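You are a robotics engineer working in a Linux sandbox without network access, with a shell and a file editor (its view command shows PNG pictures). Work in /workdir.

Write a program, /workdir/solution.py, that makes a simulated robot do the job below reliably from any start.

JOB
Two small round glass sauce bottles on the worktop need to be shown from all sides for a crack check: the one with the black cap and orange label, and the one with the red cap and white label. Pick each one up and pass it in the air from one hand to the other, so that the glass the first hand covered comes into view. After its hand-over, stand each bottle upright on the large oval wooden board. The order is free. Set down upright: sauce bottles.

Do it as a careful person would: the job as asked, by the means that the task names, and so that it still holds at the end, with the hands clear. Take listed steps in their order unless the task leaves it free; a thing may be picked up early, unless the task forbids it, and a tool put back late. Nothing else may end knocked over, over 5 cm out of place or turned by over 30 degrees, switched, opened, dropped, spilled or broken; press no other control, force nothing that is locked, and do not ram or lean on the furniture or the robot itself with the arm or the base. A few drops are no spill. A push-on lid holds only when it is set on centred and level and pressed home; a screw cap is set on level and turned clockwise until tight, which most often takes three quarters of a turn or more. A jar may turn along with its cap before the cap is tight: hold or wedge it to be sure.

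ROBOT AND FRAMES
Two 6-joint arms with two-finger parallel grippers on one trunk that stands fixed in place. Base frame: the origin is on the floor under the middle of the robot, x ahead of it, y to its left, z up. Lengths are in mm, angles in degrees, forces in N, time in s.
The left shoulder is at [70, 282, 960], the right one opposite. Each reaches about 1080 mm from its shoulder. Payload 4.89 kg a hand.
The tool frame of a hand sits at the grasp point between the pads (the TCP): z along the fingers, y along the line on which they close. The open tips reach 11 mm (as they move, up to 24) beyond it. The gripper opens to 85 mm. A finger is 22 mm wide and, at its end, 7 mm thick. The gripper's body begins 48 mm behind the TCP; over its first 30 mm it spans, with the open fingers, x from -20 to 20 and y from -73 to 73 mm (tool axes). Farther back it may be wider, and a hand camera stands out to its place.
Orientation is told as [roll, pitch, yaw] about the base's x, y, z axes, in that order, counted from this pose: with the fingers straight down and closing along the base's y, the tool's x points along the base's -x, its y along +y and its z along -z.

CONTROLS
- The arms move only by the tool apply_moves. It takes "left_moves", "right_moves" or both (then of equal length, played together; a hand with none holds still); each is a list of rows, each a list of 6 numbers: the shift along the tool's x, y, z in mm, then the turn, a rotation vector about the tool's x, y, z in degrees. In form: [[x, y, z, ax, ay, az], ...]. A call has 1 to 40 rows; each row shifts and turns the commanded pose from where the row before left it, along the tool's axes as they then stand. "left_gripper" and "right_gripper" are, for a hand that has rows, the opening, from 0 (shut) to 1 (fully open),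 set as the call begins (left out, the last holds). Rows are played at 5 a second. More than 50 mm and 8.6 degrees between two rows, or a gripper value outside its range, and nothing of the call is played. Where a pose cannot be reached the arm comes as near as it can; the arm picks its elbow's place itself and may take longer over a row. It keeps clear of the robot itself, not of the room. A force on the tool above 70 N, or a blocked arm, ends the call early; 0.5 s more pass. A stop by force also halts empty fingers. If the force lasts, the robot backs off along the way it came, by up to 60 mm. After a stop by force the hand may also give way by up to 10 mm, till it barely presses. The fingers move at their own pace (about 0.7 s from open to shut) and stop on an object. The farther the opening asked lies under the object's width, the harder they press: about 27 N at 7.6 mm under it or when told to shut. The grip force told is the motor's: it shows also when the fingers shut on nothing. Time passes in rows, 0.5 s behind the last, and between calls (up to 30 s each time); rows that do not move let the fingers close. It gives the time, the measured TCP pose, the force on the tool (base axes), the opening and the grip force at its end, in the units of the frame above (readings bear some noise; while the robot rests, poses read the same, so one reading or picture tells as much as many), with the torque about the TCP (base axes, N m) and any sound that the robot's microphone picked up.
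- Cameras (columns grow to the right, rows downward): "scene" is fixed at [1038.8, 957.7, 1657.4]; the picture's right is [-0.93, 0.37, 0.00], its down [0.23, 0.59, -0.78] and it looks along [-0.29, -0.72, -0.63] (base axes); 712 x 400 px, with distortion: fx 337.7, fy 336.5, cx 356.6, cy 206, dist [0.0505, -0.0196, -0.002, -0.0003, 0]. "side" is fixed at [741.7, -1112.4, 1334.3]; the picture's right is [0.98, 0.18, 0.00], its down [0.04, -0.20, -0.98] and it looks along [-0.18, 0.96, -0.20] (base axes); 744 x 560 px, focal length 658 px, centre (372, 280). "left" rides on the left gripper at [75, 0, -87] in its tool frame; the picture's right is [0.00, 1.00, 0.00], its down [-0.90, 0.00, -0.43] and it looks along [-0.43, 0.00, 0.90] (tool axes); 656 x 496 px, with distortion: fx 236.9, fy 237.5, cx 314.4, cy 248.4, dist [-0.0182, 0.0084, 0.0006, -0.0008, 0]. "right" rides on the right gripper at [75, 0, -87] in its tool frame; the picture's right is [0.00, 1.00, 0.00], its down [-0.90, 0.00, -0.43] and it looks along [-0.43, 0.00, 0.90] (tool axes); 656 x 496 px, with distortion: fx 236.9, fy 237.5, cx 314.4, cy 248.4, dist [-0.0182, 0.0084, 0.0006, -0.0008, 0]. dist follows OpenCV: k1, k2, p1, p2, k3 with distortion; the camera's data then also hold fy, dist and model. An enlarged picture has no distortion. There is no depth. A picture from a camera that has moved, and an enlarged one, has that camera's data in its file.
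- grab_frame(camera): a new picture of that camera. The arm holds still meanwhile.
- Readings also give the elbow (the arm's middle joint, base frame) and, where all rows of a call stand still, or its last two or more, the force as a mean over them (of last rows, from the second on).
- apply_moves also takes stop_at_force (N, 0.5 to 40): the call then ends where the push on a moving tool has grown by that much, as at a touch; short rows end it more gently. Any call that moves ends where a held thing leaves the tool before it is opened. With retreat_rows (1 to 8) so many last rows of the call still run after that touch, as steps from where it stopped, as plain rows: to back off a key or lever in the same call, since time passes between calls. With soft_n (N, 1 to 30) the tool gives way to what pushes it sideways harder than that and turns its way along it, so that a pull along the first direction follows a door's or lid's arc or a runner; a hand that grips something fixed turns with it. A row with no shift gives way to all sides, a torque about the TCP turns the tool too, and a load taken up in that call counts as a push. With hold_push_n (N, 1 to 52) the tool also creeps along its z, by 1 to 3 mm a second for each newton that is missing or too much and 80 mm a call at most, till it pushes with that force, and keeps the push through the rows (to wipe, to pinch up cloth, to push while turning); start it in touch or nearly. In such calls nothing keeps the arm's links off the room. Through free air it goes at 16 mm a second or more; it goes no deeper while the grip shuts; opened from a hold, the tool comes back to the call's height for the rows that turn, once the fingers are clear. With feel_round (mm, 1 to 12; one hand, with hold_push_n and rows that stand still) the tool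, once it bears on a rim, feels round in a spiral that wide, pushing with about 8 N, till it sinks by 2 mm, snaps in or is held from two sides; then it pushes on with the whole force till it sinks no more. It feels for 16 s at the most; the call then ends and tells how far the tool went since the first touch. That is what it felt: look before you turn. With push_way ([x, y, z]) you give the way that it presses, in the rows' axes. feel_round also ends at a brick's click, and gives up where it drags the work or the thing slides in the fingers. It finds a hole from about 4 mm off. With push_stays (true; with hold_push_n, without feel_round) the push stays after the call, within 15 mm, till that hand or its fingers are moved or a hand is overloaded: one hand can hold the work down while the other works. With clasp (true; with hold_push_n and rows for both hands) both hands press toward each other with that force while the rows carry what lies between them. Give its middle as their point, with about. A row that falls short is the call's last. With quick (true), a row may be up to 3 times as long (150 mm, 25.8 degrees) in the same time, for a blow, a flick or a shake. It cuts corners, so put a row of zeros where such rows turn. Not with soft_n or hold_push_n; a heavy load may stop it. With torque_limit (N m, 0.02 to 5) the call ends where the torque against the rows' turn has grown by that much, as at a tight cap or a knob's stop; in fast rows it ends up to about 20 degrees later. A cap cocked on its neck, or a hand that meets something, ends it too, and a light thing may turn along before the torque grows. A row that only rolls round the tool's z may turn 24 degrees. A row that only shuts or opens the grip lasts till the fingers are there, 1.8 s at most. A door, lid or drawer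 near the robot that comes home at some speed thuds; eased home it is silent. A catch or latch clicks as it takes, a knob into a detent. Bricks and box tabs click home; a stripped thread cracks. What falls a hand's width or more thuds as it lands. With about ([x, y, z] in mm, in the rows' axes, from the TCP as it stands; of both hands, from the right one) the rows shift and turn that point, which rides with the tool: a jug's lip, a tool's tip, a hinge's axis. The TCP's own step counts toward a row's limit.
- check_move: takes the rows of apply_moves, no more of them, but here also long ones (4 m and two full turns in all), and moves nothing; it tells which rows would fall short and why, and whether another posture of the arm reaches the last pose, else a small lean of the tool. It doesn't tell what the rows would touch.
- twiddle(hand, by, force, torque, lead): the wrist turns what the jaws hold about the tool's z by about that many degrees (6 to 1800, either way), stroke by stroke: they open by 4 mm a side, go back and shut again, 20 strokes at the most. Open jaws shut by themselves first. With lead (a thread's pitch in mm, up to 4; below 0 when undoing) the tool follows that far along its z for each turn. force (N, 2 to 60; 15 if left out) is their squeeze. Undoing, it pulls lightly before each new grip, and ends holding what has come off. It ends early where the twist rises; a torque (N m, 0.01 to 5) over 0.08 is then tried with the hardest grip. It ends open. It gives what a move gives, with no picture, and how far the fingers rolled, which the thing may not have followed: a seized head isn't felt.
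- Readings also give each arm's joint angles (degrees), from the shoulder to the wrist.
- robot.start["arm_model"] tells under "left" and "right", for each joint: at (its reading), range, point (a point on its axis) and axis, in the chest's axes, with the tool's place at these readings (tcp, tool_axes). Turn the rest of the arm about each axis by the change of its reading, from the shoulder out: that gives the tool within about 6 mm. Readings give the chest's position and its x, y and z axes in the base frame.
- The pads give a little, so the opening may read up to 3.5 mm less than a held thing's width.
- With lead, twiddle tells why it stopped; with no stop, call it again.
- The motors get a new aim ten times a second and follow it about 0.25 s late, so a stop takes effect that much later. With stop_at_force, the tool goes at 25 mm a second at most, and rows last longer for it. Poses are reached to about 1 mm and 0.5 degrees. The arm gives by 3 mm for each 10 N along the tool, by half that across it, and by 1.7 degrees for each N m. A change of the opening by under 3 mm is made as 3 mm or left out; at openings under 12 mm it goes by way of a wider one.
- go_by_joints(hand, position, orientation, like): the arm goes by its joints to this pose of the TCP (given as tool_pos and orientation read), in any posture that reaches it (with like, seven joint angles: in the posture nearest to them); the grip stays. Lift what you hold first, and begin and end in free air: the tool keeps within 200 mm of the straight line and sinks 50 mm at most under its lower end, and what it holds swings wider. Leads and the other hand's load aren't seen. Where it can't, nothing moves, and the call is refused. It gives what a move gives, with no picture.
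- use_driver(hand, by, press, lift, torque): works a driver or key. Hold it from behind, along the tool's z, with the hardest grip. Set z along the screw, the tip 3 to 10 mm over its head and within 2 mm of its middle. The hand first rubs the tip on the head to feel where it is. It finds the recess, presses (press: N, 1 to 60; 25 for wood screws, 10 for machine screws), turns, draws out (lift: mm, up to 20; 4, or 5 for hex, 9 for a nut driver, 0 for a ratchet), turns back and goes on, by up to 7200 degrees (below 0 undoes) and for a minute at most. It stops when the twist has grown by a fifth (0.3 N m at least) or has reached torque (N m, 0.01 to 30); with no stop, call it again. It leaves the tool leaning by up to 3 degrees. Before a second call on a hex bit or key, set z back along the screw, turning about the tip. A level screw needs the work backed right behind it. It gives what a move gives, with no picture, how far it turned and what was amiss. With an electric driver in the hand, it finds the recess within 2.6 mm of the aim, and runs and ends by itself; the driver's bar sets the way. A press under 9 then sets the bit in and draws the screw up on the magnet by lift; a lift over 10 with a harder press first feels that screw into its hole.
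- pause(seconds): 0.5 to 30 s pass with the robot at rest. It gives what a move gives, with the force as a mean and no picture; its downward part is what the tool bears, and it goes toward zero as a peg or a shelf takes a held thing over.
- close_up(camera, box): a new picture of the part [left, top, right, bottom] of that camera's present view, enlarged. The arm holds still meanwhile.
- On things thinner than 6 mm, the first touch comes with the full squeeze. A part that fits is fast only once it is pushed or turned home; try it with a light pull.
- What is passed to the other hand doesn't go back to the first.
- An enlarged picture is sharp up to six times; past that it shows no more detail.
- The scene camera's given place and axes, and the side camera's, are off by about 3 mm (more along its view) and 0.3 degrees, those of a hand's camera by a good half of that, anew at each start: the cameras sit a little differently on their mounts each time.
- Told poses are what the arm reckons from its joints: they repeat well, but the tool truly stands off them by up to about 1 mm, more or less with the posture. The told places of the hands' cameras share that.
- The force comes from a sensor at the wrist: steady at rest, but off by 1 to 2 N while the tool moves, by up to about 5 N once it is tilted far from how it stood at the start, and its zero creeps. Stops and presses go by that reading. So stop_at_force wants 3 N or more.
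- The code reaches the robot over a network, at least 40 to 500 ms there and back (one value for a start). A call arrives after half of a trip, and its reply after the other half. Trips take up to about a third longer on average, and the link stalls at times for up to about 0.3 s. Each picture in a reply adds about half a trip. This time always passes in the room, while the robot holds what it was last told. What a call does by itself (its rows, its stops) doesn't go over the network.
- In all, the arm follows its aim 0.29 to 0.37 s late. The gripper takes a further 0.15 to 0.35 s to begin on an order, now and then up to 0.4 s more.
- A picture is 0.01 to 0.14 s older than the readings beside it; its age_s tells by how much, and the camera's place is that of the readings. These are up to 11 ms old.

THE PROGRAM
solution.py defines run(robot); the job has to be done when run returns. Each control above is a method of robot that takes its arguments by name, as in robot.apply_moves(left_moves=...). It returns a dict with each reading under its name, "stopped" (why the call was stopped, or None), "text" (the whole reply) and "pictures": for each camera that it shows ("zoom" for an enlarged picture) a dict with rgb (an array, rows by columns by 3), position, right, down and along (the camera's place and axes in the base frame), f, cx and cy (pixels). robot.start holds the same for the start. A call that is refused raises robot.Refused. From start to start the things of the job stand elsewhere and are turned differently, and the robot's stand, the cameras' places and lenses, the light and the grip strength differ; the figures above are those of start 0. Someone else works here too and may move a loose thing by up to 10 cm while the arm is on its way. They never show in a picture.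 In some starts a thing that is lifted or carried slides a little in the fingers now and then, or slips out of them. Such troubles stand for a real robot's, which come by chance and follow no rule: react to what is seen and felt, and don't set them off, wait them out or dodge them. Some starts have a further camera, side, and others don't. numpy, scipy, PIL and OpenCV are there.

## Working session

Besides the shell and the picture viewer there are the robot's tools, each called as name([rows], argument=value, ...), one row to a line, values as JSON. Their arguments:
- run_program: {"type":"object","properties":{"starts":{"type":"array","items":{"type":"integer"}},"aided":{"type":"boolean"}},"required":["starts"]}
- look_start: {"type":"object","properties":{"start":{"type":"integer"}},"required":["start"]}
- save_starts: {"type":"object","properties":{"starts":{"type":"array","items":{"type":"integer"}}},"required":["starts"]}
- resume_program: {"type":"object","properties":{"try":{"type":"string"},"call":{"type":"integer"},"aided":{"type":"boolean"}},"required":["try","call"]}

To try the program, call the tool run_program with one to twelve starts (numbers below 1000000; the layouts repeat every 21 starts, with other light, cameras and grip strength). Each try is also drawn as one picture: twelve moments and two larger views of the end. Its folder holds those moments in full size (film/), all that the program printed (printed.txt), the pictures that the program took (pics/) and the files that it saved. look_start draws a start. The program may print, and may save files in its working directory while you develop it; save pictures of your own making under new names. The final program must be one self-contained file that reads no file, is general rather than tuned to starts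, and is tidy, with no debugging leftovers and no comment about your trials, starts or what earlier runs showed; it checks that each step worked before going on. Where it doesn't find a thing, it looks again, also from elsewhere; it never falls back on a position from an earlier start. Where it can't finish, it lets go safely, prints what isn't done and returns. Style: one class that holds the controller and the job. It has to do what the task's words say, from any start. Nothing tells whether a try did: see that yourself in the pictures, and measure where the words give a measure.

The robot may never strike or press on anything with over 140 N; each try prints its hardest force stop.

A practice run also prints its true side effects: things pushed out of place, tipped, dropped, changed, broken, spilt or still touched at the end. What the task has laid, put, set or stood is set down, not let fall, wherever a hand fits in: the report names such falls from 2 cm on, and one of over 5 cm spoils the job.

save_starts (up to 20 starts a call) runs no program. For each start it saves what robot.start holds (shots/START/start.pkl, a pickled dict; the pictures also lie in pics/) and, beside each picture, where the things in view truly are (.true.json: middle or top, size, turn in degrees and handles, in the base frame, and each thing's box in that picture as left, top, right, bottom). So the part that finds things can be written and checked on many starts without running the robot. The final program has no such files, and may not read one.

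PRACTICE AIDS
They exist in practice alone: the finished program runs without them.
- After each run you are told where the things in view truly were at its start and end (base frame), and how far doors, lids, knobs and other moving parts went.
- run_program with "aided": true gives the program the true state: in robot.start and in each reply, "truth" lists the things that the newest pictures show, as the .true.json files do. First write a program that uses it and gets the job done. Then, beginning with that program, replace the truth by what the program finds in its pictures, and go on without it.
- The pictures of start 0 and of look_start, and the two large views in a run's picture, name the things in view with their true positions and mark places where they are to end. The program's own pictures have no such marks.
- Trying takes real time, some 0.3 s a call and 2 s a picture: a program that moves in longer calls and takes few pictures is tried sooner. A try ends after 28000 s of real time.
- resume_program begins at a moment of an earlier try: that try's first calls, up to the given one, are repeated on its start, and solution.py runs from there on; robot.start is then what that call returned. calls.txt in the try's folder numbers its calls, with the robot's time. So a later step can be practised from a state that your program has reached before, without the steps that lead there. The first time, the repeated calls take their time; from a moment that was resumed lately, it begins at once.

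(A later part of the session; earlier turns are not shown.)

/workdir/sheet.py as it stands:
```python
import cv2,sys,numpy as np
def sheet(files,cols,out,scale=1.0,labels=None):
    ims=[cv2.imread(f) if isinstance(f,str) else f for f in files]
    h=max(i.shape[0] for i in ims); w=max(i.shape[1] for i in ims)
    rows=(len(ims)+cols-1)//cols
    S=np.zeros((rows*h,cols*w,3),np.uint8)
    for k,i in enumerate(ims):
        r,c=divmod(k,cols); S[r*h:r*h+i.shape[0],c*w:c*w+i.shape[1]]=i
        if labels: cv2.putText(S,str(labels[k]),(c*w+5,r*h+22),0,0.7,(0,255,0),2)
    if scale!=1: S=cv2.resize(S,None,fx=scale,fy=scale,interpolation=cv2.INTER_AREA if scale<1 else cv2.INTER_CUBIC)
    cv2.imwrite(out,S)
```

View /workdir/my/s1.png

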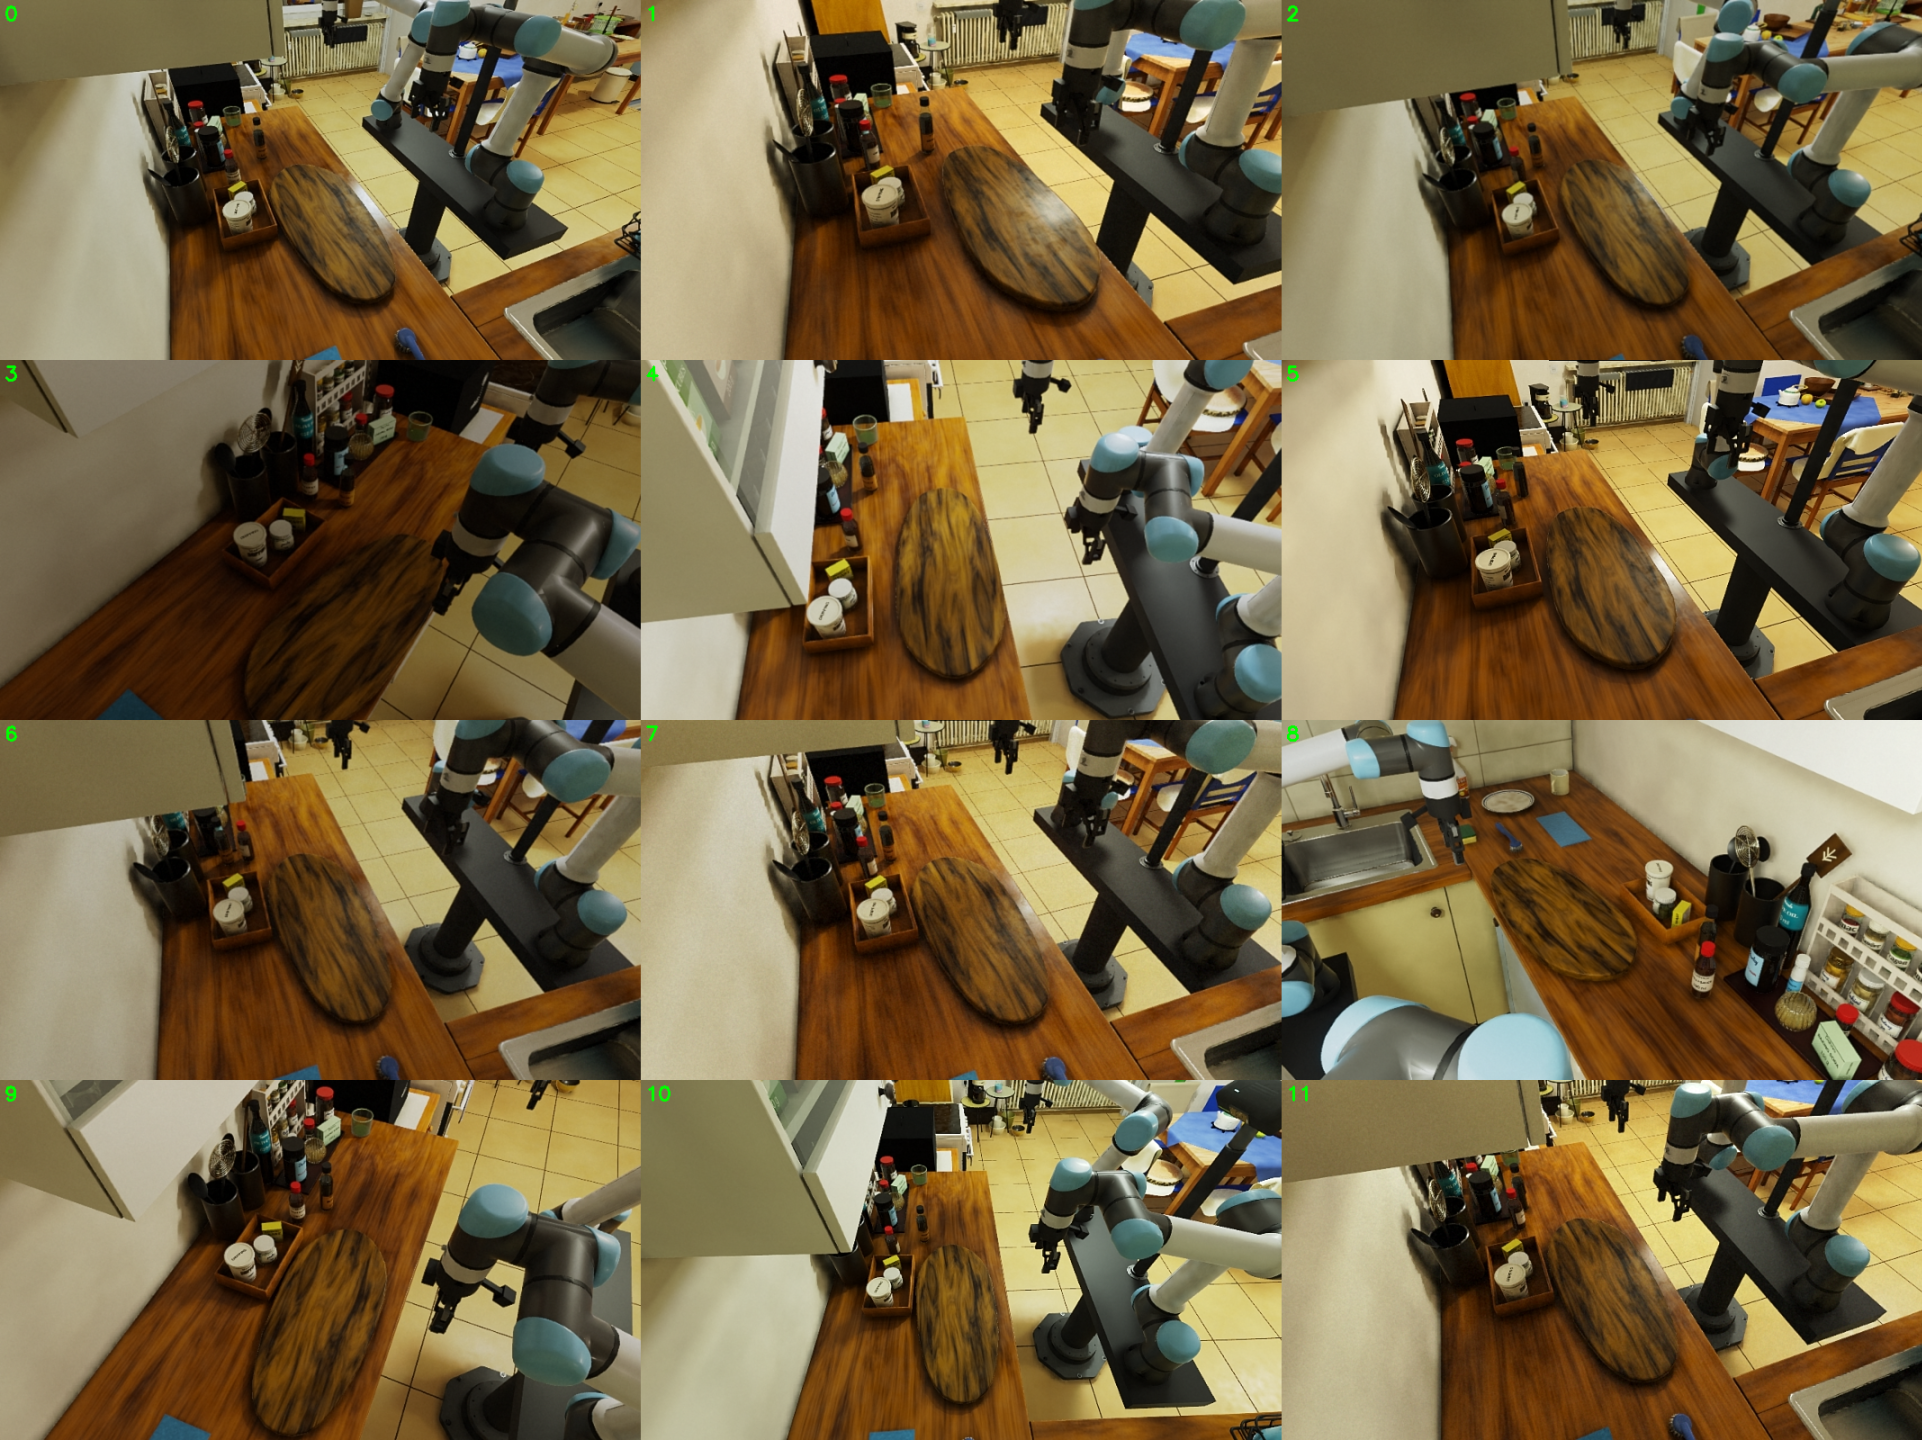

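View /workdir/my/s2.png

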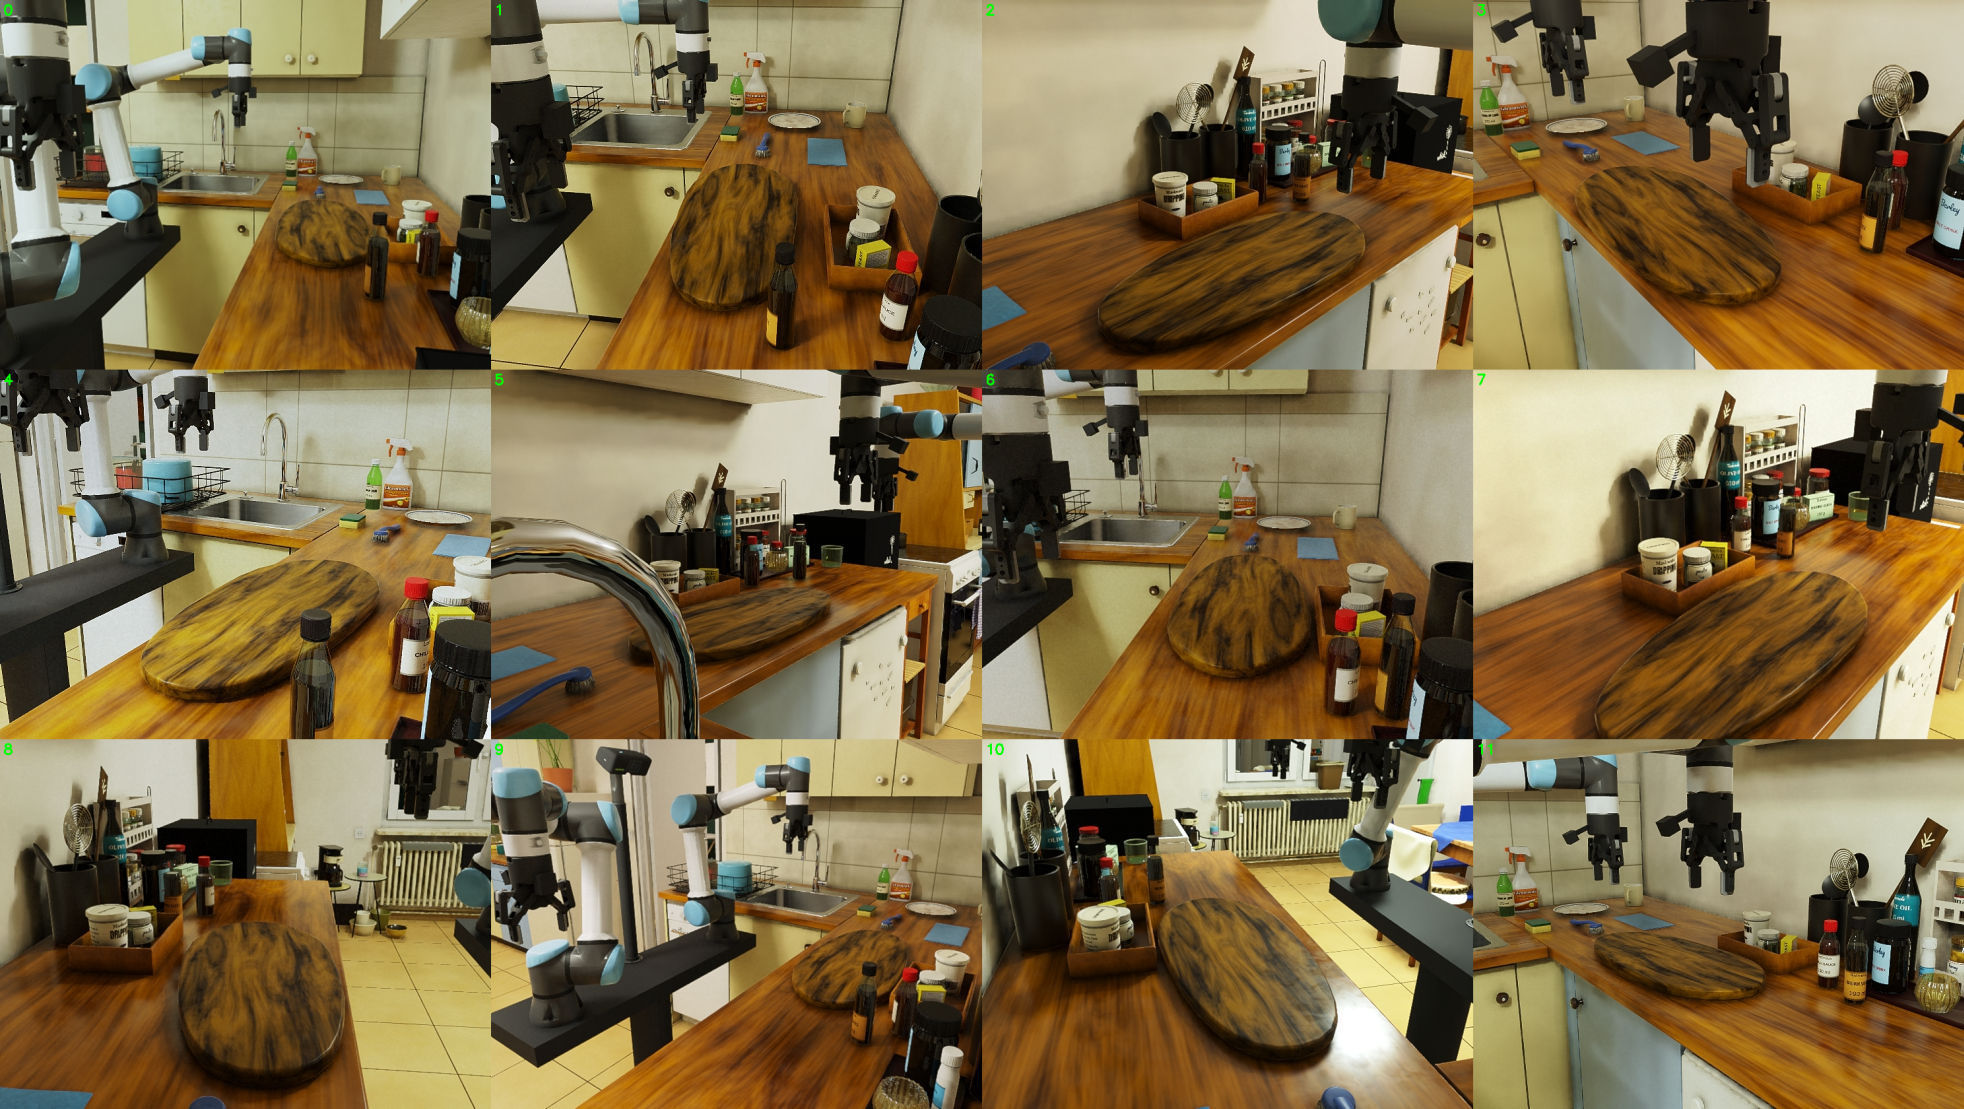

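```bash
cd /workdir; cat > kin.py <<'E'
import numpy as np, pickle
from scipy.spatial.transform import Rotation as Rot
R0=np.diag([-1.,1,-1])
def ori2R(o): return Rot.from_euler('xyz',o,degrees=True).as_matrix()@R0
def R2ori(R): return Rot.from_matrix(R@R0.T).as_euler('xyz',degrees=True)
def aimR(yaw,pitch):
    y,p=np.radians([yaw,pitch])
    z=np.array([np.cos(y)*np.cos(p),np.sin(y)*np.cos(p),-np.sin(p)])
    yy=np.array([np.sin(y),-np.cos(y),0])
    return np.column_stack([np.cross(yy,z),yy,z])
class Arm:
    def __init__(s,start,hand):
        m=start['arm_model'][hand]; c=np.array(start['chest position'])
        s.idx=[0,1,3,4,5,6]
        s.at=np.array(m['at'])[s.idx]; s.rng=np.array(m['range'])[s.idx]
        s.pt=np.array(m['point'])[s.idx]+c; s.ax=np.array(m['axis'])[s.idx]; s.ax/=np.linalg.norm(s.ax,axis=1)[:,None]
        s.tcp=np.array(m['tcp'])+c; s.R=Rot.from_matrix(np.array(m['tool_axes']).T).as_matrix()
    def fk(s,q):
        R=np.eye(3);t=np.zeros(3);P=[];A=[]
        Rs=Rot.from_rotvec(s.ax*np.radians(np.array(q)-s.at)[:,None]).as_matrix()
        for i in range(6):
            P.append(R@s.pt[i]+t);A.append(R@s.ax[i])
            t=t+R@(s.pt[i]-Rs[i]@s.pt[i]);R=R@Rs[i]
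        return R@s.tcp+t,R@s.R,np.array(P),np.array(A)
    def ik(s,p,R,q):
        q=np.array(q,float)
        for it in range(80):
            pp,RR,P,A=s.fk(q)
            e=np.r_[(p-pp)/300,Rot.from_matrix(R@RR.T).as_rotvec()]
            if np.abs(e).max()<1e-4: return q
            J=np.vstack([np.cross(A,pp-P).T/300,A.T])
            d=np.degrees(J.T@np.linalg.solve(J@J.T+1e-4*np.eye(6),e))
            q=np.clip(q+d*min(1,20/np.abs(d).max()),s.rng[:,0],s.rng[:,1])
        return None
E
python3 -c "
from kin import *
np.set_printoptions(precision=1,suppress=True,linewidth=150)
st=pickle.load(open('shots/0/start.pkl','rb'))
for h,sg in(('right',1),('left',-1)):
    a=Arm(st,h)
    print(h,a.fk(a.at)[0])
    for p,yaw,pi in[((600,-250,1150),15,10),((650,-300,1100),15,10),((1067,-201,960),10,12),((1067,-201,960),20,12),((1067,-201,960),0,12),((1056,-66,960),15,12),((1056,-66,960),30,12),((832,-121,960),15,12),((966,-395,960),-10,12),((750,0,1050),55,10),((750,0,1050),65,10),((750,-200,1000),20,10),((750,-200,1000),50,10),((700,-330,1000),20,10)]:
        p=np.array(p,float);p[1]*=sg
        q=a.ik(p,aimR(yaw*sg,pi),[0,0,110,30,-90,0])
        print(p,yaw,pi,q, None if q is None else a.fk(q)[2][2:5].ravel())
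"
python3 -c "
import cv2
a=cv2.imread('shots/3/pics/000_side.png')[0:330,0:520];b=cv2.imread('shots/2/pics/000_side.png')[0:330,480:744];c=cv2.imread('shots/7/pics/000_side.png')[0:330,520:744]
import numpy as np
i=np.hstack([a,b,c]);i=(255*(i/255.)**0.6).astype('uint8')
cv2.imwrite('my/g.png',cv2.resize(i,None,fx=1.8,fy=1.8,interpolation=cv2.INTER_CUBIC))"
```

```text
right [ 378.3 -592.4 1228. ]
[ 600. -250. 1150.] 15 10 [ -4.8  -8.6 111.9   2.6 -70.5  -3.6] [  -2.9 -407.7 1380.1  377.3 -439.8 1290.4  388.  -313.3 1290.4]
[ 650. -300. 1100.] 15 10 [-12.4  -0.8 112.5  10.4 -63.1  -5.1] [  55.6 -411.9 1384.9  411.5 -489.9 1240.2  438.7 -365.9 1240.2]
[1067. -201.  960.] 10 12 None None
[1067. -201.  960.] 20 12 None None
[1067. -201.  960.] 0 12 None None
[1056.  -66.  960.] 15 12 None None
[1056.  -66.  960.] 30 12 None None
[ 832. -121.  960.] 15 12 [ 10.6  37.1  82.1  17.1 -85.7  -0.9] [ 310.4 -366.2 1299.1  647.  -303.3 1108.2  623.7 -178.5 1108.2]
[ 966. -395.  960.] -10 12 [ -5.8  48.   62.3   8.3 -94.1   0.9] [ 374.8 -445.1 1244.3  740.6 -482.3 1108.2  753.5 -356.  1108.2]
[ 750.    0. 1050.] 55 10 [  9.1  33.6  75.    4.4 -45.  -10.2] [ 290.8 -375.8 1314.1  657.6 -316.8 1189.   637.5 -191.5 1189. ]
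[ 750.    0. 1050.] 65 10 [  6.7  38.3  67.4  -2.8 -33.1 -15.7] [ 320.9 -382.4 1293.3  695.6 -338.5 1186.9  680.9 -212.4 1186.9]
[ 750. -200. 1000.] 20 10 [  0.5  21.7 101.4  22.5 -70.8  -3.5] [ 217.3 -411.5 1354.7  545.5 -408.4 1140.4  544.3 -281.4 1140.4]
[ 750. -200. 1000.] 50 10 [-10.4  30.   89.2   9.6 -31.1 -17. ] [ 270.5 -451.7 1327.8  606.8 -513.6 1136.2  629.9 -388.8 1136.2]
[ 700. -330. 1000.] 20 10 [-17.6  13.7 112.8  23.9 -53.   -7.6] [ 157.8 -443.8 1372.9  458.2 -539.2 1139.7  496.7 -418.2 1139.7]
left [ 462.7  316.1 1240.8]
[ 600.  250. 1150.] 15 10 [ -4.8  -8.6 111.8   2.6 -70.5  -3.6] [  -2.7  407.7 1380.2  377.4  439.7 1290.4  388.1  313.2 1290.4]
[ 650.  300. 1100.] 15 10 [-12.4  -0.8 112.4  10.4 -63.1  -5.1] [  55.8  411.9 1384.9  411.6  489.8 1240.2  438.8  365.8 1240.2]
[1067.  201.  960.] 10 12 None None
[1067.  201.  960.] 20 12 None None
[1067.  201.  960.] 0 12 None None
[1056.   66.  960.] 15 12 None None
[1056.   66.  960.] 30 12 None None
[832. 121. 960.] 15 12 [ 10.6  37.1  82.   17.1 -85.7  -0.9] [ 310.5  366.1 1298.9  647.1  303.2 1108.2  623.8  178.4 1108.2]
[966. 395. 960.] -10 12 [ -5.8  48.   62.3   8.3 -94.1   0.9] [ 375.   445.1 1244.1  740.7  482.3 1108.2  753.6  356.  1108.2]
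[ 750.   -0. 1050.] 55 10 [  9.1  33.6  75.    4.4 -45.  -10.1] [ 290.9  375.7 1314.   657.7  316.7 1189.   637.5  191.3 1189. ]
[ 750.   -0. 1050.] 65 10 [  6.7  38.3  67.4  -2.8 -33.1 -15.7] [ 320.9  382.4 1293.2  695.6  338.4 1186.9  680.8  212.3 1186.9]
[ 750.  200. 1000.] 20 10 [  0.6  21.8 101.4  22.5 -70.9  -3.5] [ 217.4  411.5 1354.6  545.6  408.3 1140.4  544.4  281.3 1140.4]
[ 750.  200. 1000.] 50 10 [-10.4  30.1  89.2   9.6 -31.1 -17. ] [ 270.5  451.7 1327.7  606.9  513.5 1136.3  629.8  388.7 1136.3]
[ 700.  330. 1000.] 20 10 [-17.6  13.7 112.8  23.9 -53.1  -7.6] [ 158.   443.8 1372.8  458.3  539.1 1139.7  496.7  418.1 1139.7]
```

View /workdir/my/g.png

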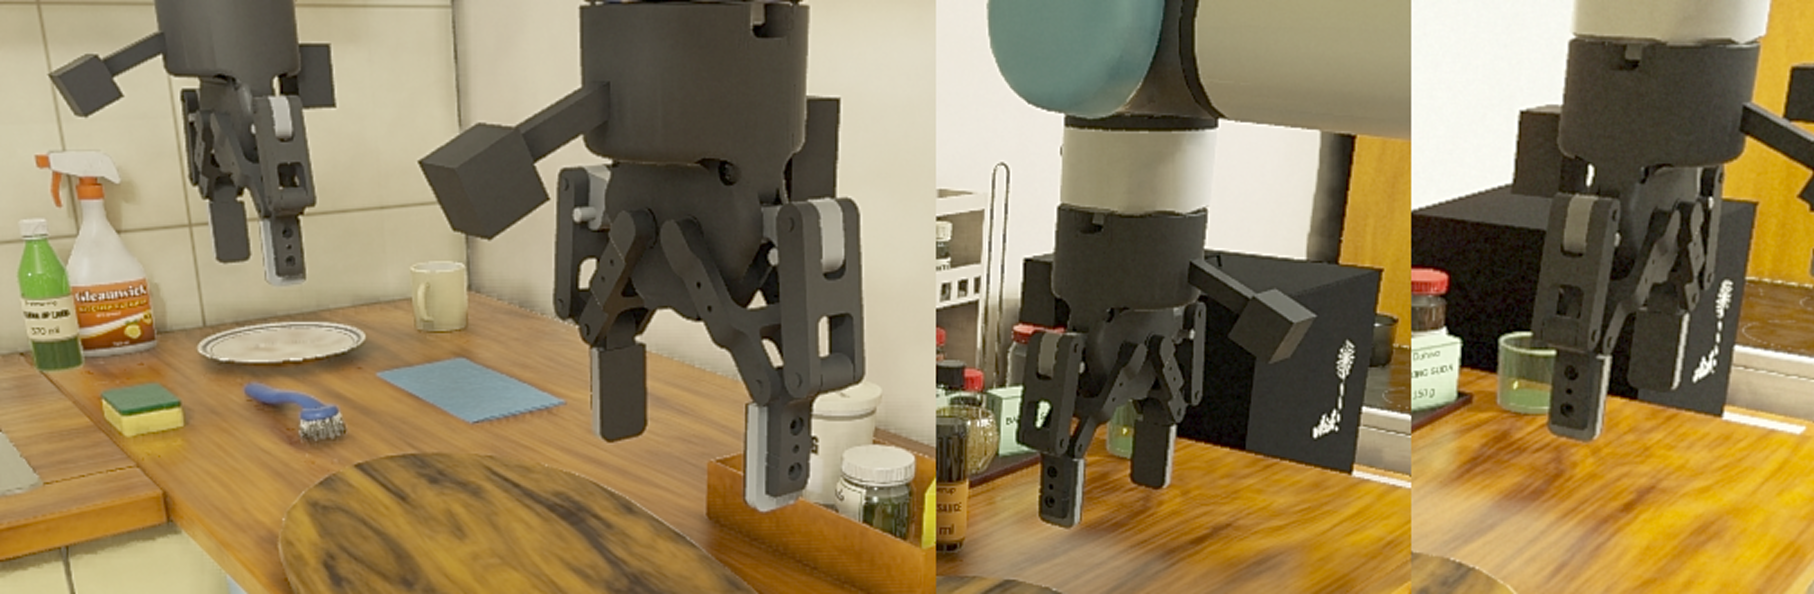

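```bash
cd /workdir; cat > ex1.py <<'E'
import cv2, time
def save(n,p):
    pickle.dump(p,open(n+'.pkl','wb'))
def run(robot):
    st=robot.start
    for h,sg in(('right',1),('left',-1)):
        a=Arm(st,h)
        p=np.array([600,-270*sg,1150.]);R=aimR(15*sg,5)
        q=a.ik(p,R,[0,0,110,30,-90,0])
        like=[q[0],q[1],0,*q[2:]]
        try:
            r=robot.go_by_joints(hand=h,position=list(p),orientation=list(R2ori(R)),like=[float(x) for x in like])
            print(r['text'])
        except robot.Refused as e: print('refused',e)
    for c in('right','left','scene','side'):
        r=robot.grab_frame(camera=c); save(c,r['pictures'][c])
    print(r.keys(),r['pictures'].keys())
    def proj(c,P):
        d=np.array(P)-c['position'];return np.array([c['cx']+c['f']*d@c['right']/(d@c['along']),c['cy']+c['f']*d@c['down']/(d@c['along'])])
    c=robot.grab_frame(camera='right')['pictures']['right']
    for k,t in enumerate(st['truth'] if isinstance(st['truth'],list) else st['truth']['things']):
        if 'bottle' in t['name']:
            u=proj(c,t['centre'])
            r=robot.close_up(camera='right',box=[int(u[0]-80),int(u[1]-70),int(u[0]+80),int(u[1]+70)]);save('z%d'%k,r['pictures']['zoom'])
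            print({a:(b if a!='rgb' else b.shape) for a,b in r['pictures']['zoom'].items()}, r['text'])
    r=robot.apply_moves(right_moves=[[0,0,10,0,0,0]]);print(r['text'],r['pictures'].keys())
    r=robot.check_move(right_moves=[[0,0,100,0,0,0],[0,0,500,0,0,0]]);print(r)
    c=robot.grab_frame(camera='side')['pictures']['side']
    u=proj(c,[520,-290,1170])
    r=robot.close_up(camera='side',box=[max(0,int(u[0]-150)),int(u[1]-110),int(u[0]+150),int(u[1]+110)]);save('g',r['pictures']['zoom'])
E
cat kin.py ex1.py > solution.py
```

```text
(no output)
```

run_program(starts=[0], aided=true)

```text
start 0: the program ran to its end; ended at 10 s after 13 calls; force stops 0; side effects: none; picture: runs/003_start0/film.png
truly, at the start (base frame, mm): brown sauce bottle middle [865.0, -184.0, 995.0], turned -145.0 degrees; olive wood board middle [750.0, 280.0, 913.0], turned -177.0 degrees; chilli sauce bottle middle [1006.0, -28.0, 980.0], turned -179.0 degrees
truly, at the end (base frame, mm): brown sauce bottle middle [865.0, -184.0, 995.0], turned -145.0 degrees; olive wood board middle [750.0, 280.0, 913.0], turned -177.0 degrees; chilli sauce bottle middle [1006.0, -28.0, 980.0], turned -179.0 degrees
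0.0, 116.4, 10.4, -66.2, -2.2]
right_elbow: [-16.1, -401.0, 1378.2]
chest position: [-0.1, -0.0, 959.9]
chest axes: [[1.0, 0.0, 0.0], [0.0, 1.0, 0.0], [0.0, 0.0, 1.0]]
dict_keys(['stopped', 'text', 'taken', 'truth', 'pictures']) dict_keys(['side'])
{'position': array([ 522.2, -290.2, 1233.2]), 'right': array([ 0.2582, -0.9661,  0.    ]), 'down': array([-0.4908, -0.1312, -0.8614]), 'along': array([ 0.8321,  0.2224, -0.508 ]), 'f': 848.0, 'cx': 357.9, 'cy': 205.6, 'age_s': 0.111, 'rgb': (502, 656, 3)} 3.58 times; it has an f, cx and cy of its own
{'position': array([ 522.2, -290.2, 1233.2]), 'right': array([ 0.2582, -0.9661,  0.    ]), 'down': array([-0.4908, -0.1312, -0.8614]), 'along': array([ 0.8321,  0.2224, -0.508 ]), 'f': 845.9, 'cx': 516.0, 'cy': 331.4, 'age_s': 0.121, 'rgb': (502, 656, 3)} 3.57 times; it has an f, cx and cy of its own
time_s: 9.8
left_tool_pos: [599.7, 269.7, 1149.8]
left_orientation: [1.9, 84.9, 166.8]
left_contact_force: [-2.8, -1.8, -4.1]
left_torque: [-0.09, -0.54, 0.28]
left_grip_width: 85.1
left_gripper_force: 0.0
left_joint angles: [-8.9, -10.5, 0.0, 116.4, 10.3, -66.0, -2.1]
left_elbow: [-16.1, 400.9, 1377.9]
right_tool_pos: [609.6, -267.6, 1148.7]
right_orientation: [0.1, 85.0, -165.0]
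right_contact_force: [-0.3, 2.4, 0.9]
right_torque: [-0.16, 0.12, -0.4]
right_grip_width: 85.1
right_gripper_force: 0.0
right_joint angles: [-8.1, -9.0, 0.0, 115.3, 10.9, -67.0, -2.1]
right_elbow: [-5.0, -403.9, 1380.1]
right joints allow a turn about the tool's z of: [170.0, -170.0]
chest position: [-0.0, -0.0, 959.9]
chest axes: [[1.0, 0.0, -0.0001], [0.0, 1.0, 0.0], [0.0001, 0.0, 1.0]] dict_keys([])
{'stopped': None, 'text': 'right hand would fall short: row 2 (row 2: joint 3 at its end (1 is at the shoulder); short by 153.0 mm and 0.0 degrees; no clear posture reaches the last pose from here)', 'right hand would fall short': 'row 2 (row 2: joint 3 at its end (1 is at the shoulder); short by 153.0 mm and 0.0 degrees; no clear posture reaches the last pose from here)', 'truth': [{'name': 'brown sauce bottle', 'centre': [865.0, -184.0, 995.0], 'size': [46.0, 46.0, 190.0], 'yaw': -145.0, 'tilt': 0, 'foot_top_z': [900.0, 1090.0]}, {'name': 'olive wood board', 'centre': [750.0, 280.0, 913.0], 'size': [305.0, 660.0, 26.0], 'yaw': -177.0, 'tilt': 0, 'foot_top_z': [900.0, 926.0]}, {'name': 'chilli sauce bottle', 'centre': [1006.0, -28.0, 980.0], 'size': [50.0, 50.0, 160.0], 'yaw': -179.0, 'tilt': 0, 'foot_top_z': [900.0, 1060.0]}], 'pictures': {}}
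```

```bash
cd /workdir; ls -R runs/003_start0 | head -60; cat runs/003_start0/calls.txt; head -50 runs/003_start0/printed.txt | grep -v chest; python3 -c "
from sheet import *
import glob
f=sorted(glob.glob('runs/003_start0/pics/*.png'));print(f)
sheet([x for x in f if '000' not in x],3,'my/a.png',0.85)"
```

```text
runs/003_start0:
calls.txt
film
film.png
g.pkl
left.pkl
pics
printed.txt
right.pkl
scene.pkl
side.pkl
solution.py
z0.pkl
z2.pkl

runs/003_start0/film:
00_0s.png
01_0s.png
02_8s.png
03_8s.png
04_8s.png
05_8s.png
06_8s.png
07_8s.png
08_8s.png
09_8s.png
10_10s.png
11_10s.png

runs/003_start0/pics:
000_left.json
000_left.png
000_right.json
000_right.png
000_scene.json
000_scene.png
000_side.json
000_side.png
004_right.json
004_right.png
005_left.json
005_left.png
006_scene.json
006_scene.png
007_side.json
007_side.png
008_right.json
008_right.png
009_zoom.json
009_zoom.png
010_zoom.json
010_zoom.png
013_side.json
013_side.png
014_zoom.json
014_zoom.png
1 4.0 s go_by_joints
2 8.0 s go_by_joints
3 8.1 s grab_frame
4 8.2 s grab_frame
5 8.3 s grab_frame
6 8.4 s grab_frame
7 8.5 s grab_frame
8 8.6 s close_up
9 8.8 s close_up
10 9.8 s apply_moves
11 9.8 s check_move
12 9.9 s grab_frame
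13 10.0 s close_up
time_s: 4.0
left_tool_pos: [462.7, 316.1, 1241.1]
left_orientation: [0.0, 0.0, 0.0]
left_contact_force: [-0.8, 0.5, -0.3]
left_torque: [-0.07, -0.12, 0.01]
left_grip_width: 85.1
left_gripper_force: 0.0
left_joint angles: [-4.3, -11.4, 0.0, 85.6, 74.3, 90.0, -4.4]
left_elbow: [-23.1, 406.9, 1376.9]
right_tool_pos: [599.8, -270.0, 1150.0]
right_orientation: [-0.3, 85.0, -165.3]
right_contact_force: [-0.1, 2.6, 1.0]
right_torque: [-0.14, 0.14, -0.43]
right_grip_width: 85.1
right_gripper_force: 0.0
right_joint angles: [-8.9, -10.6, 0.0, 116.4, 10.4, -66.2, -2.2]
right_elbow: [-16.1, -401.0, 1378.2]
time_s: 8.0
left_tool_pos: [599.6, 269.7, 1149.7]
left_orientation: [2.0, 85.0, 166.8]
left_contact_force: [-2.8, -1.6, -3.5]
left_torque: [-0.08, -0.47, 0.26]
left_grip_width: 85.1
left_gripper_force: 0.0
left_joint angles: [-9.0, -10.5, 0.0, 116.4, 10.4, -65.9, -2.1]
left_elbow: [-16.1, 400.9, 1377.9]
right_tool_pos: [599.8, -270.1, 1150.1]
right_orientation: [0.1, 85.0, -164.9]
right_contact_force: [-0.1, 2.3, 1.1]
right_torque: [-0.13, 0.16, -0.38]
right_grip_width: 85.1
right_gripper_force: 0.1
right_joint angles: [-8.9, -10.6, 0.0, 116.4, 10.4, -66.2, -2.2]
right_elbow: [-16.1, -401.0, 1378.2]
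dict_keys(['stopped', 'text', 'taken', 'truth', 'pictures']) dict_keys(['side'])
{'position': array([ 522.2, -290.2, 1233.2]), 'right': array([ 0.2582, -0.9661,  0.    ]), 'down': array([-0.4908, -0.1312, -0.8614]), 'along': array([ 0.8321,  0.2224, -0.508 ]), 'f': 848.0, 'cx': 357.9, 'cy': 205.6, 'age_s': 0.111, 'rgb': (502, 656, 3)} 3.58 times; it has an f, cx and cy of its own
{'position': array([ 522.2, -290.2, 1233.2]), 'right': array([ 0.2582, -0.9661,  0.    ]), 'down': array([-0.4908, -0.1312, -0.8614]), 'along': array([ 0.8321,  0.2224, -0.508 ]), 'f': 845.9, 'cx': 516.0, 'cy': 331.4, 'age_s': 0.121, 'rgb': (502, 656, 3)} 3.57 times; it has an f, cx and cy of its own
time_s: 9.8
left_tool_pos: [599.7, 269.7, 1149.8]
left_orientation: [1.9, 84.9, 166.8]
left_contact_force: [-2.8, -1.8, -4.1]
left_torque: [-0.09, -0.54, 0.28]
left_grip_width: 85.1
left_gripper_force: 0.0
left_joint angles: [-8.9, -10.5, 0.0, 116.4, 10.3, -66.0, -2.1]
left_elbow: [-16.1, 400.9, 1377.9]
['runs/003_start0/pics/000_left.png', 'runs/003_start0/pics/000_right.png', 'runs/003_start0/pics/000_scene.png', 'runs/003_start0/pics/000_side.png', 'runs/003_start0/pics/004_right.png', 'runs/003_start0/pics/005_left.png', 'runs/003_start0/pics/006_scene.png', 'runs/003_start0/pics/007_side.png', 'runs/003_start0/pics/008_right.png', 'runs/003_start0/pics/009_zoom.png', 'runs/003_start0/pics/010_zoom.png', 'runs/003_start0/pics/013_side.png', 'runs/003_start0/pics/014_zoom.png']
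```

View /workdir/my/a.png

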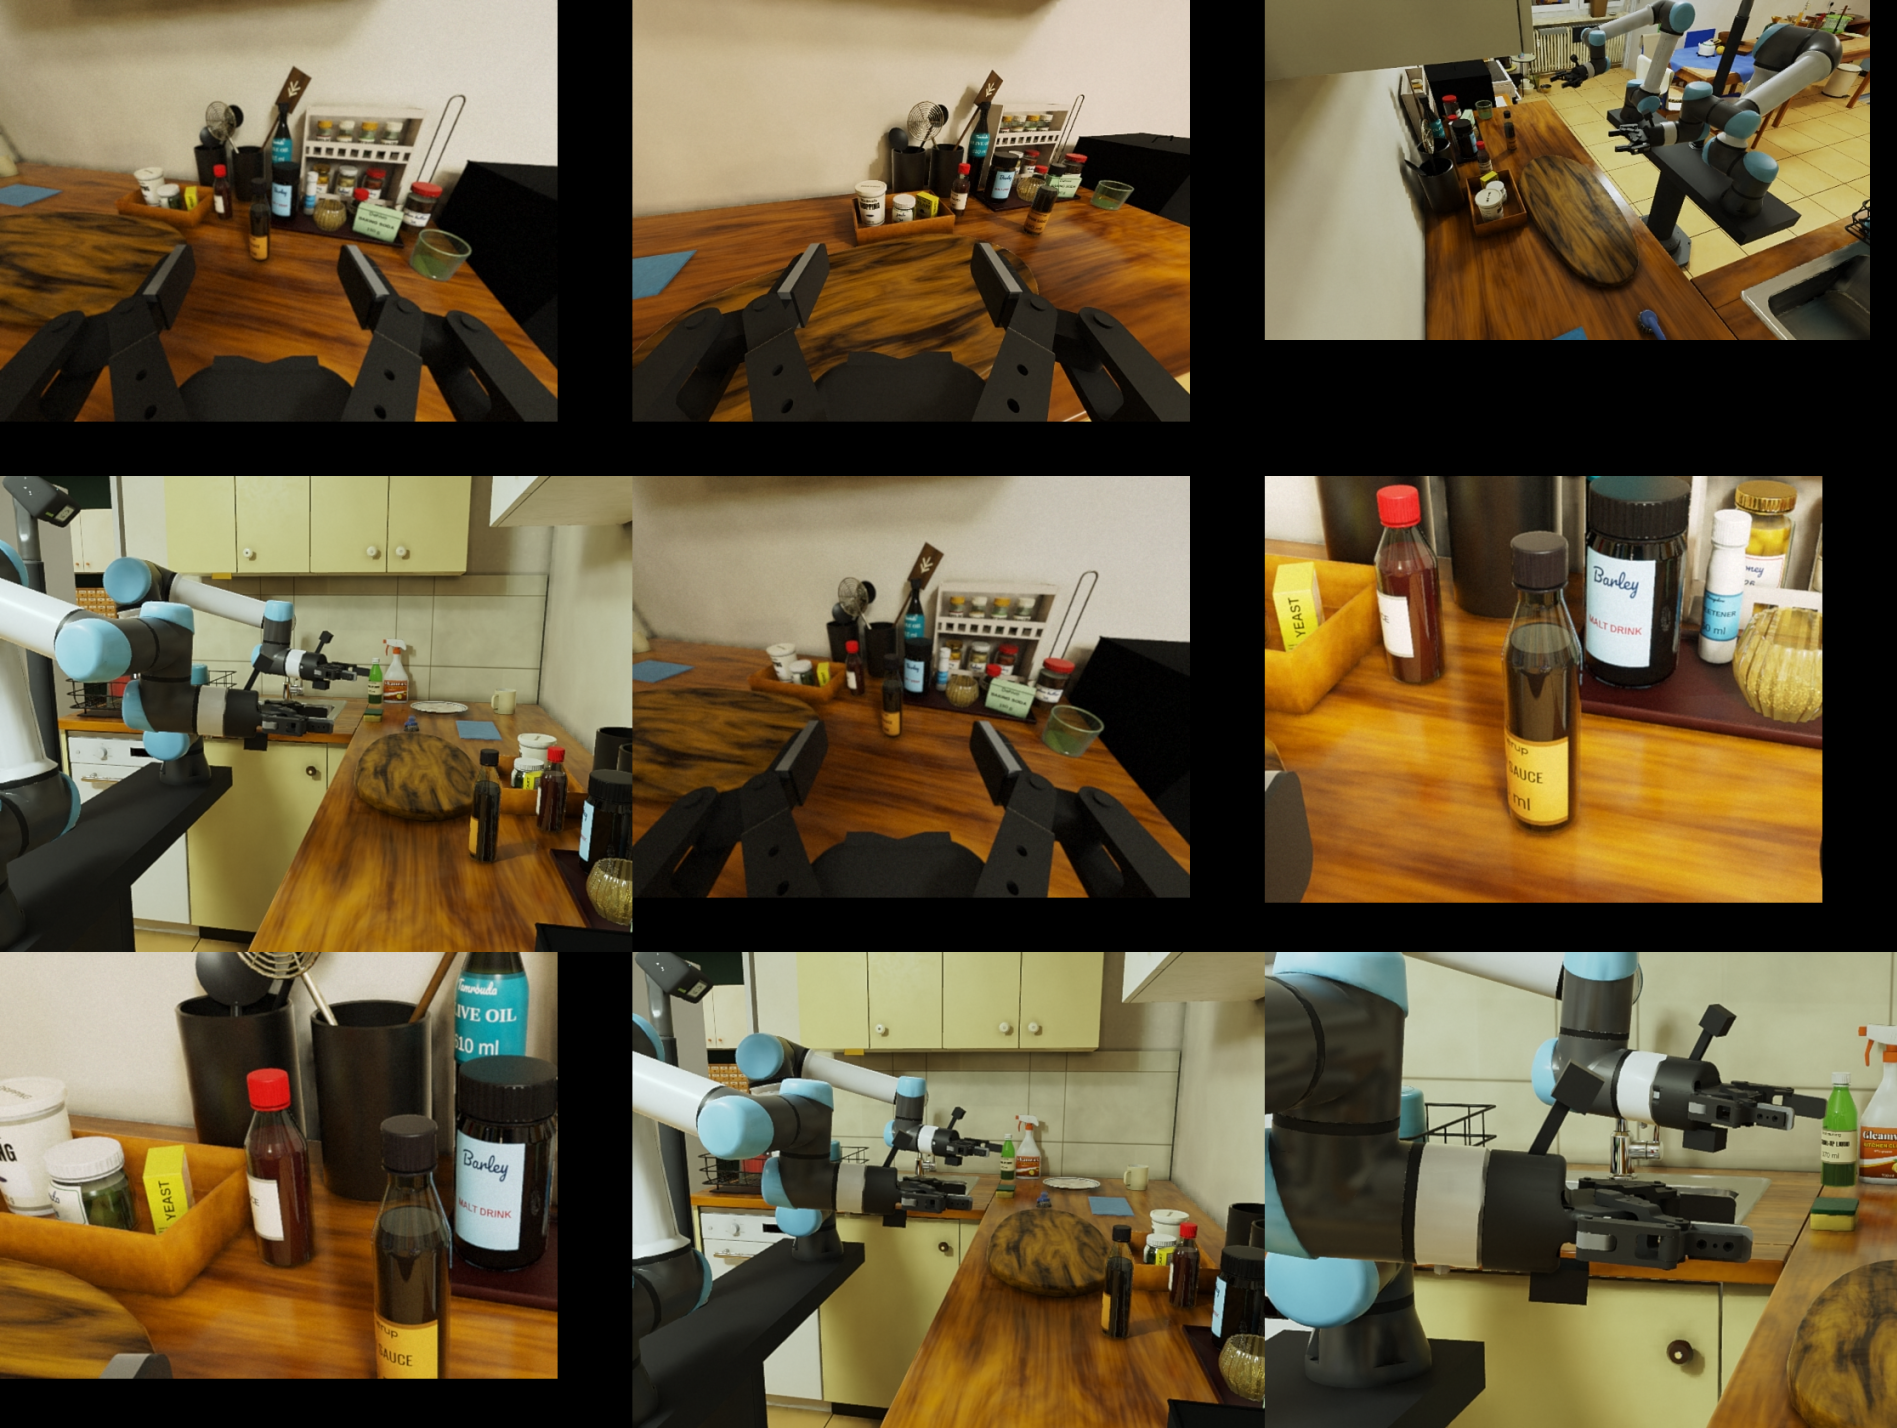

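```bash
cd /workdir; cat > vis.py <<'E'
import numpy as np,cv2,pickle,json
def project(c,P):
    d=np.asarray(P,float)-c['position']
    z=d@np.asarray(c['along']); x=d@np.asarray(c['right'])/z; y=d@np.asarray(c['down'])/z
    if 'dist' in c:
        k1,k2,p1,p2,k3=c['dist'];r2=x*x+y*y;g=1+r2*(k1+r2*(k2+r2*k3))
        x,y=x*g+2*p1*x*y+p2*(r2+2*x*x),y*g+p1*(r2+2*y*y)+2*p2*x*y
    return np.stack([c['cx']+c['f']*x,c['cy']+c.get('fy',c['f'])*y],-1)
def load(png):
    c=json.load(open(png[:-4]+'.json'))
    for k in('position','right','down','along'): c[k]=np.array(c[k])
    c['rgb']=cv2.imread(png)[:,:,::-1].copy();return c
def rect(c,o,u,v,us,vs,s,grid=10):
    U,V=np.meshgrid(np.arange(us[0],us[1],1/s),np.arange(vs[1],vs[0],-1/s))
    m=project(c,np.array(o)+U[...,None]*u+V[...,None]*v).astype('float32')
    im=cv2.remap(c['rgb'],m[...,0],m[...,1],cv2.INTER_CUBIC)[:,:,::-1].copy()
    if grid:
      o2=im.copy()
      for a in range(us[0],us[1],grid):
        x=int((a-us[0])*s);cv2.line(o2,(x,0),(x,5000),(0,255,0),1)
      for a in range(vs[0],vs[1],grid):
        y=int((vs[1]-a)*s);cv2.line(o2,(0,y),(5000,y),(0,255,0),1)
      im=cv2.addWeighted(im,.75,o2,.25,0)
      for a in range(us[0],us[1],2*grid): cv2.putText(im,str(a),(int((a-us[0])*s),12),0,.4,(255,255,0))
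      for a in range(vs[0],vs[1],2*grid): cv2.putText(im,str(a),(0,int((vs[1]-a)*s)),0,.4,(255,255,0))
    return im
E
python3 -c "
from vis import *
from kin import *
from sheet import *
ims=[]
for f,o in(('z0',(865,-184,900)),('z2',(1006,-28,900))):
    c=pickle.load(open(f'runs/003_start0/{f}.pkl','rb'));d=np.array(o)-c['position'];u=np.array([d[1],-d[0],0]);u/=np.linalg.norm(u)
    ims.append(rect(c,o,u,np.array([0,0,1.]),(-40,40),(-20,210),4))
c=pickle.load(open(f'runs/003_start0/g.pkl','rb'));R=aimR(15,5)
ims.append(rect(c,(609.6,-267.6,1148.7),R[:,2],R[:,0],(-260,40),(-100,130),4))
cv2.imwrite('my/a.png',np.hstack(ims))
"
```

```text
(no output)
```

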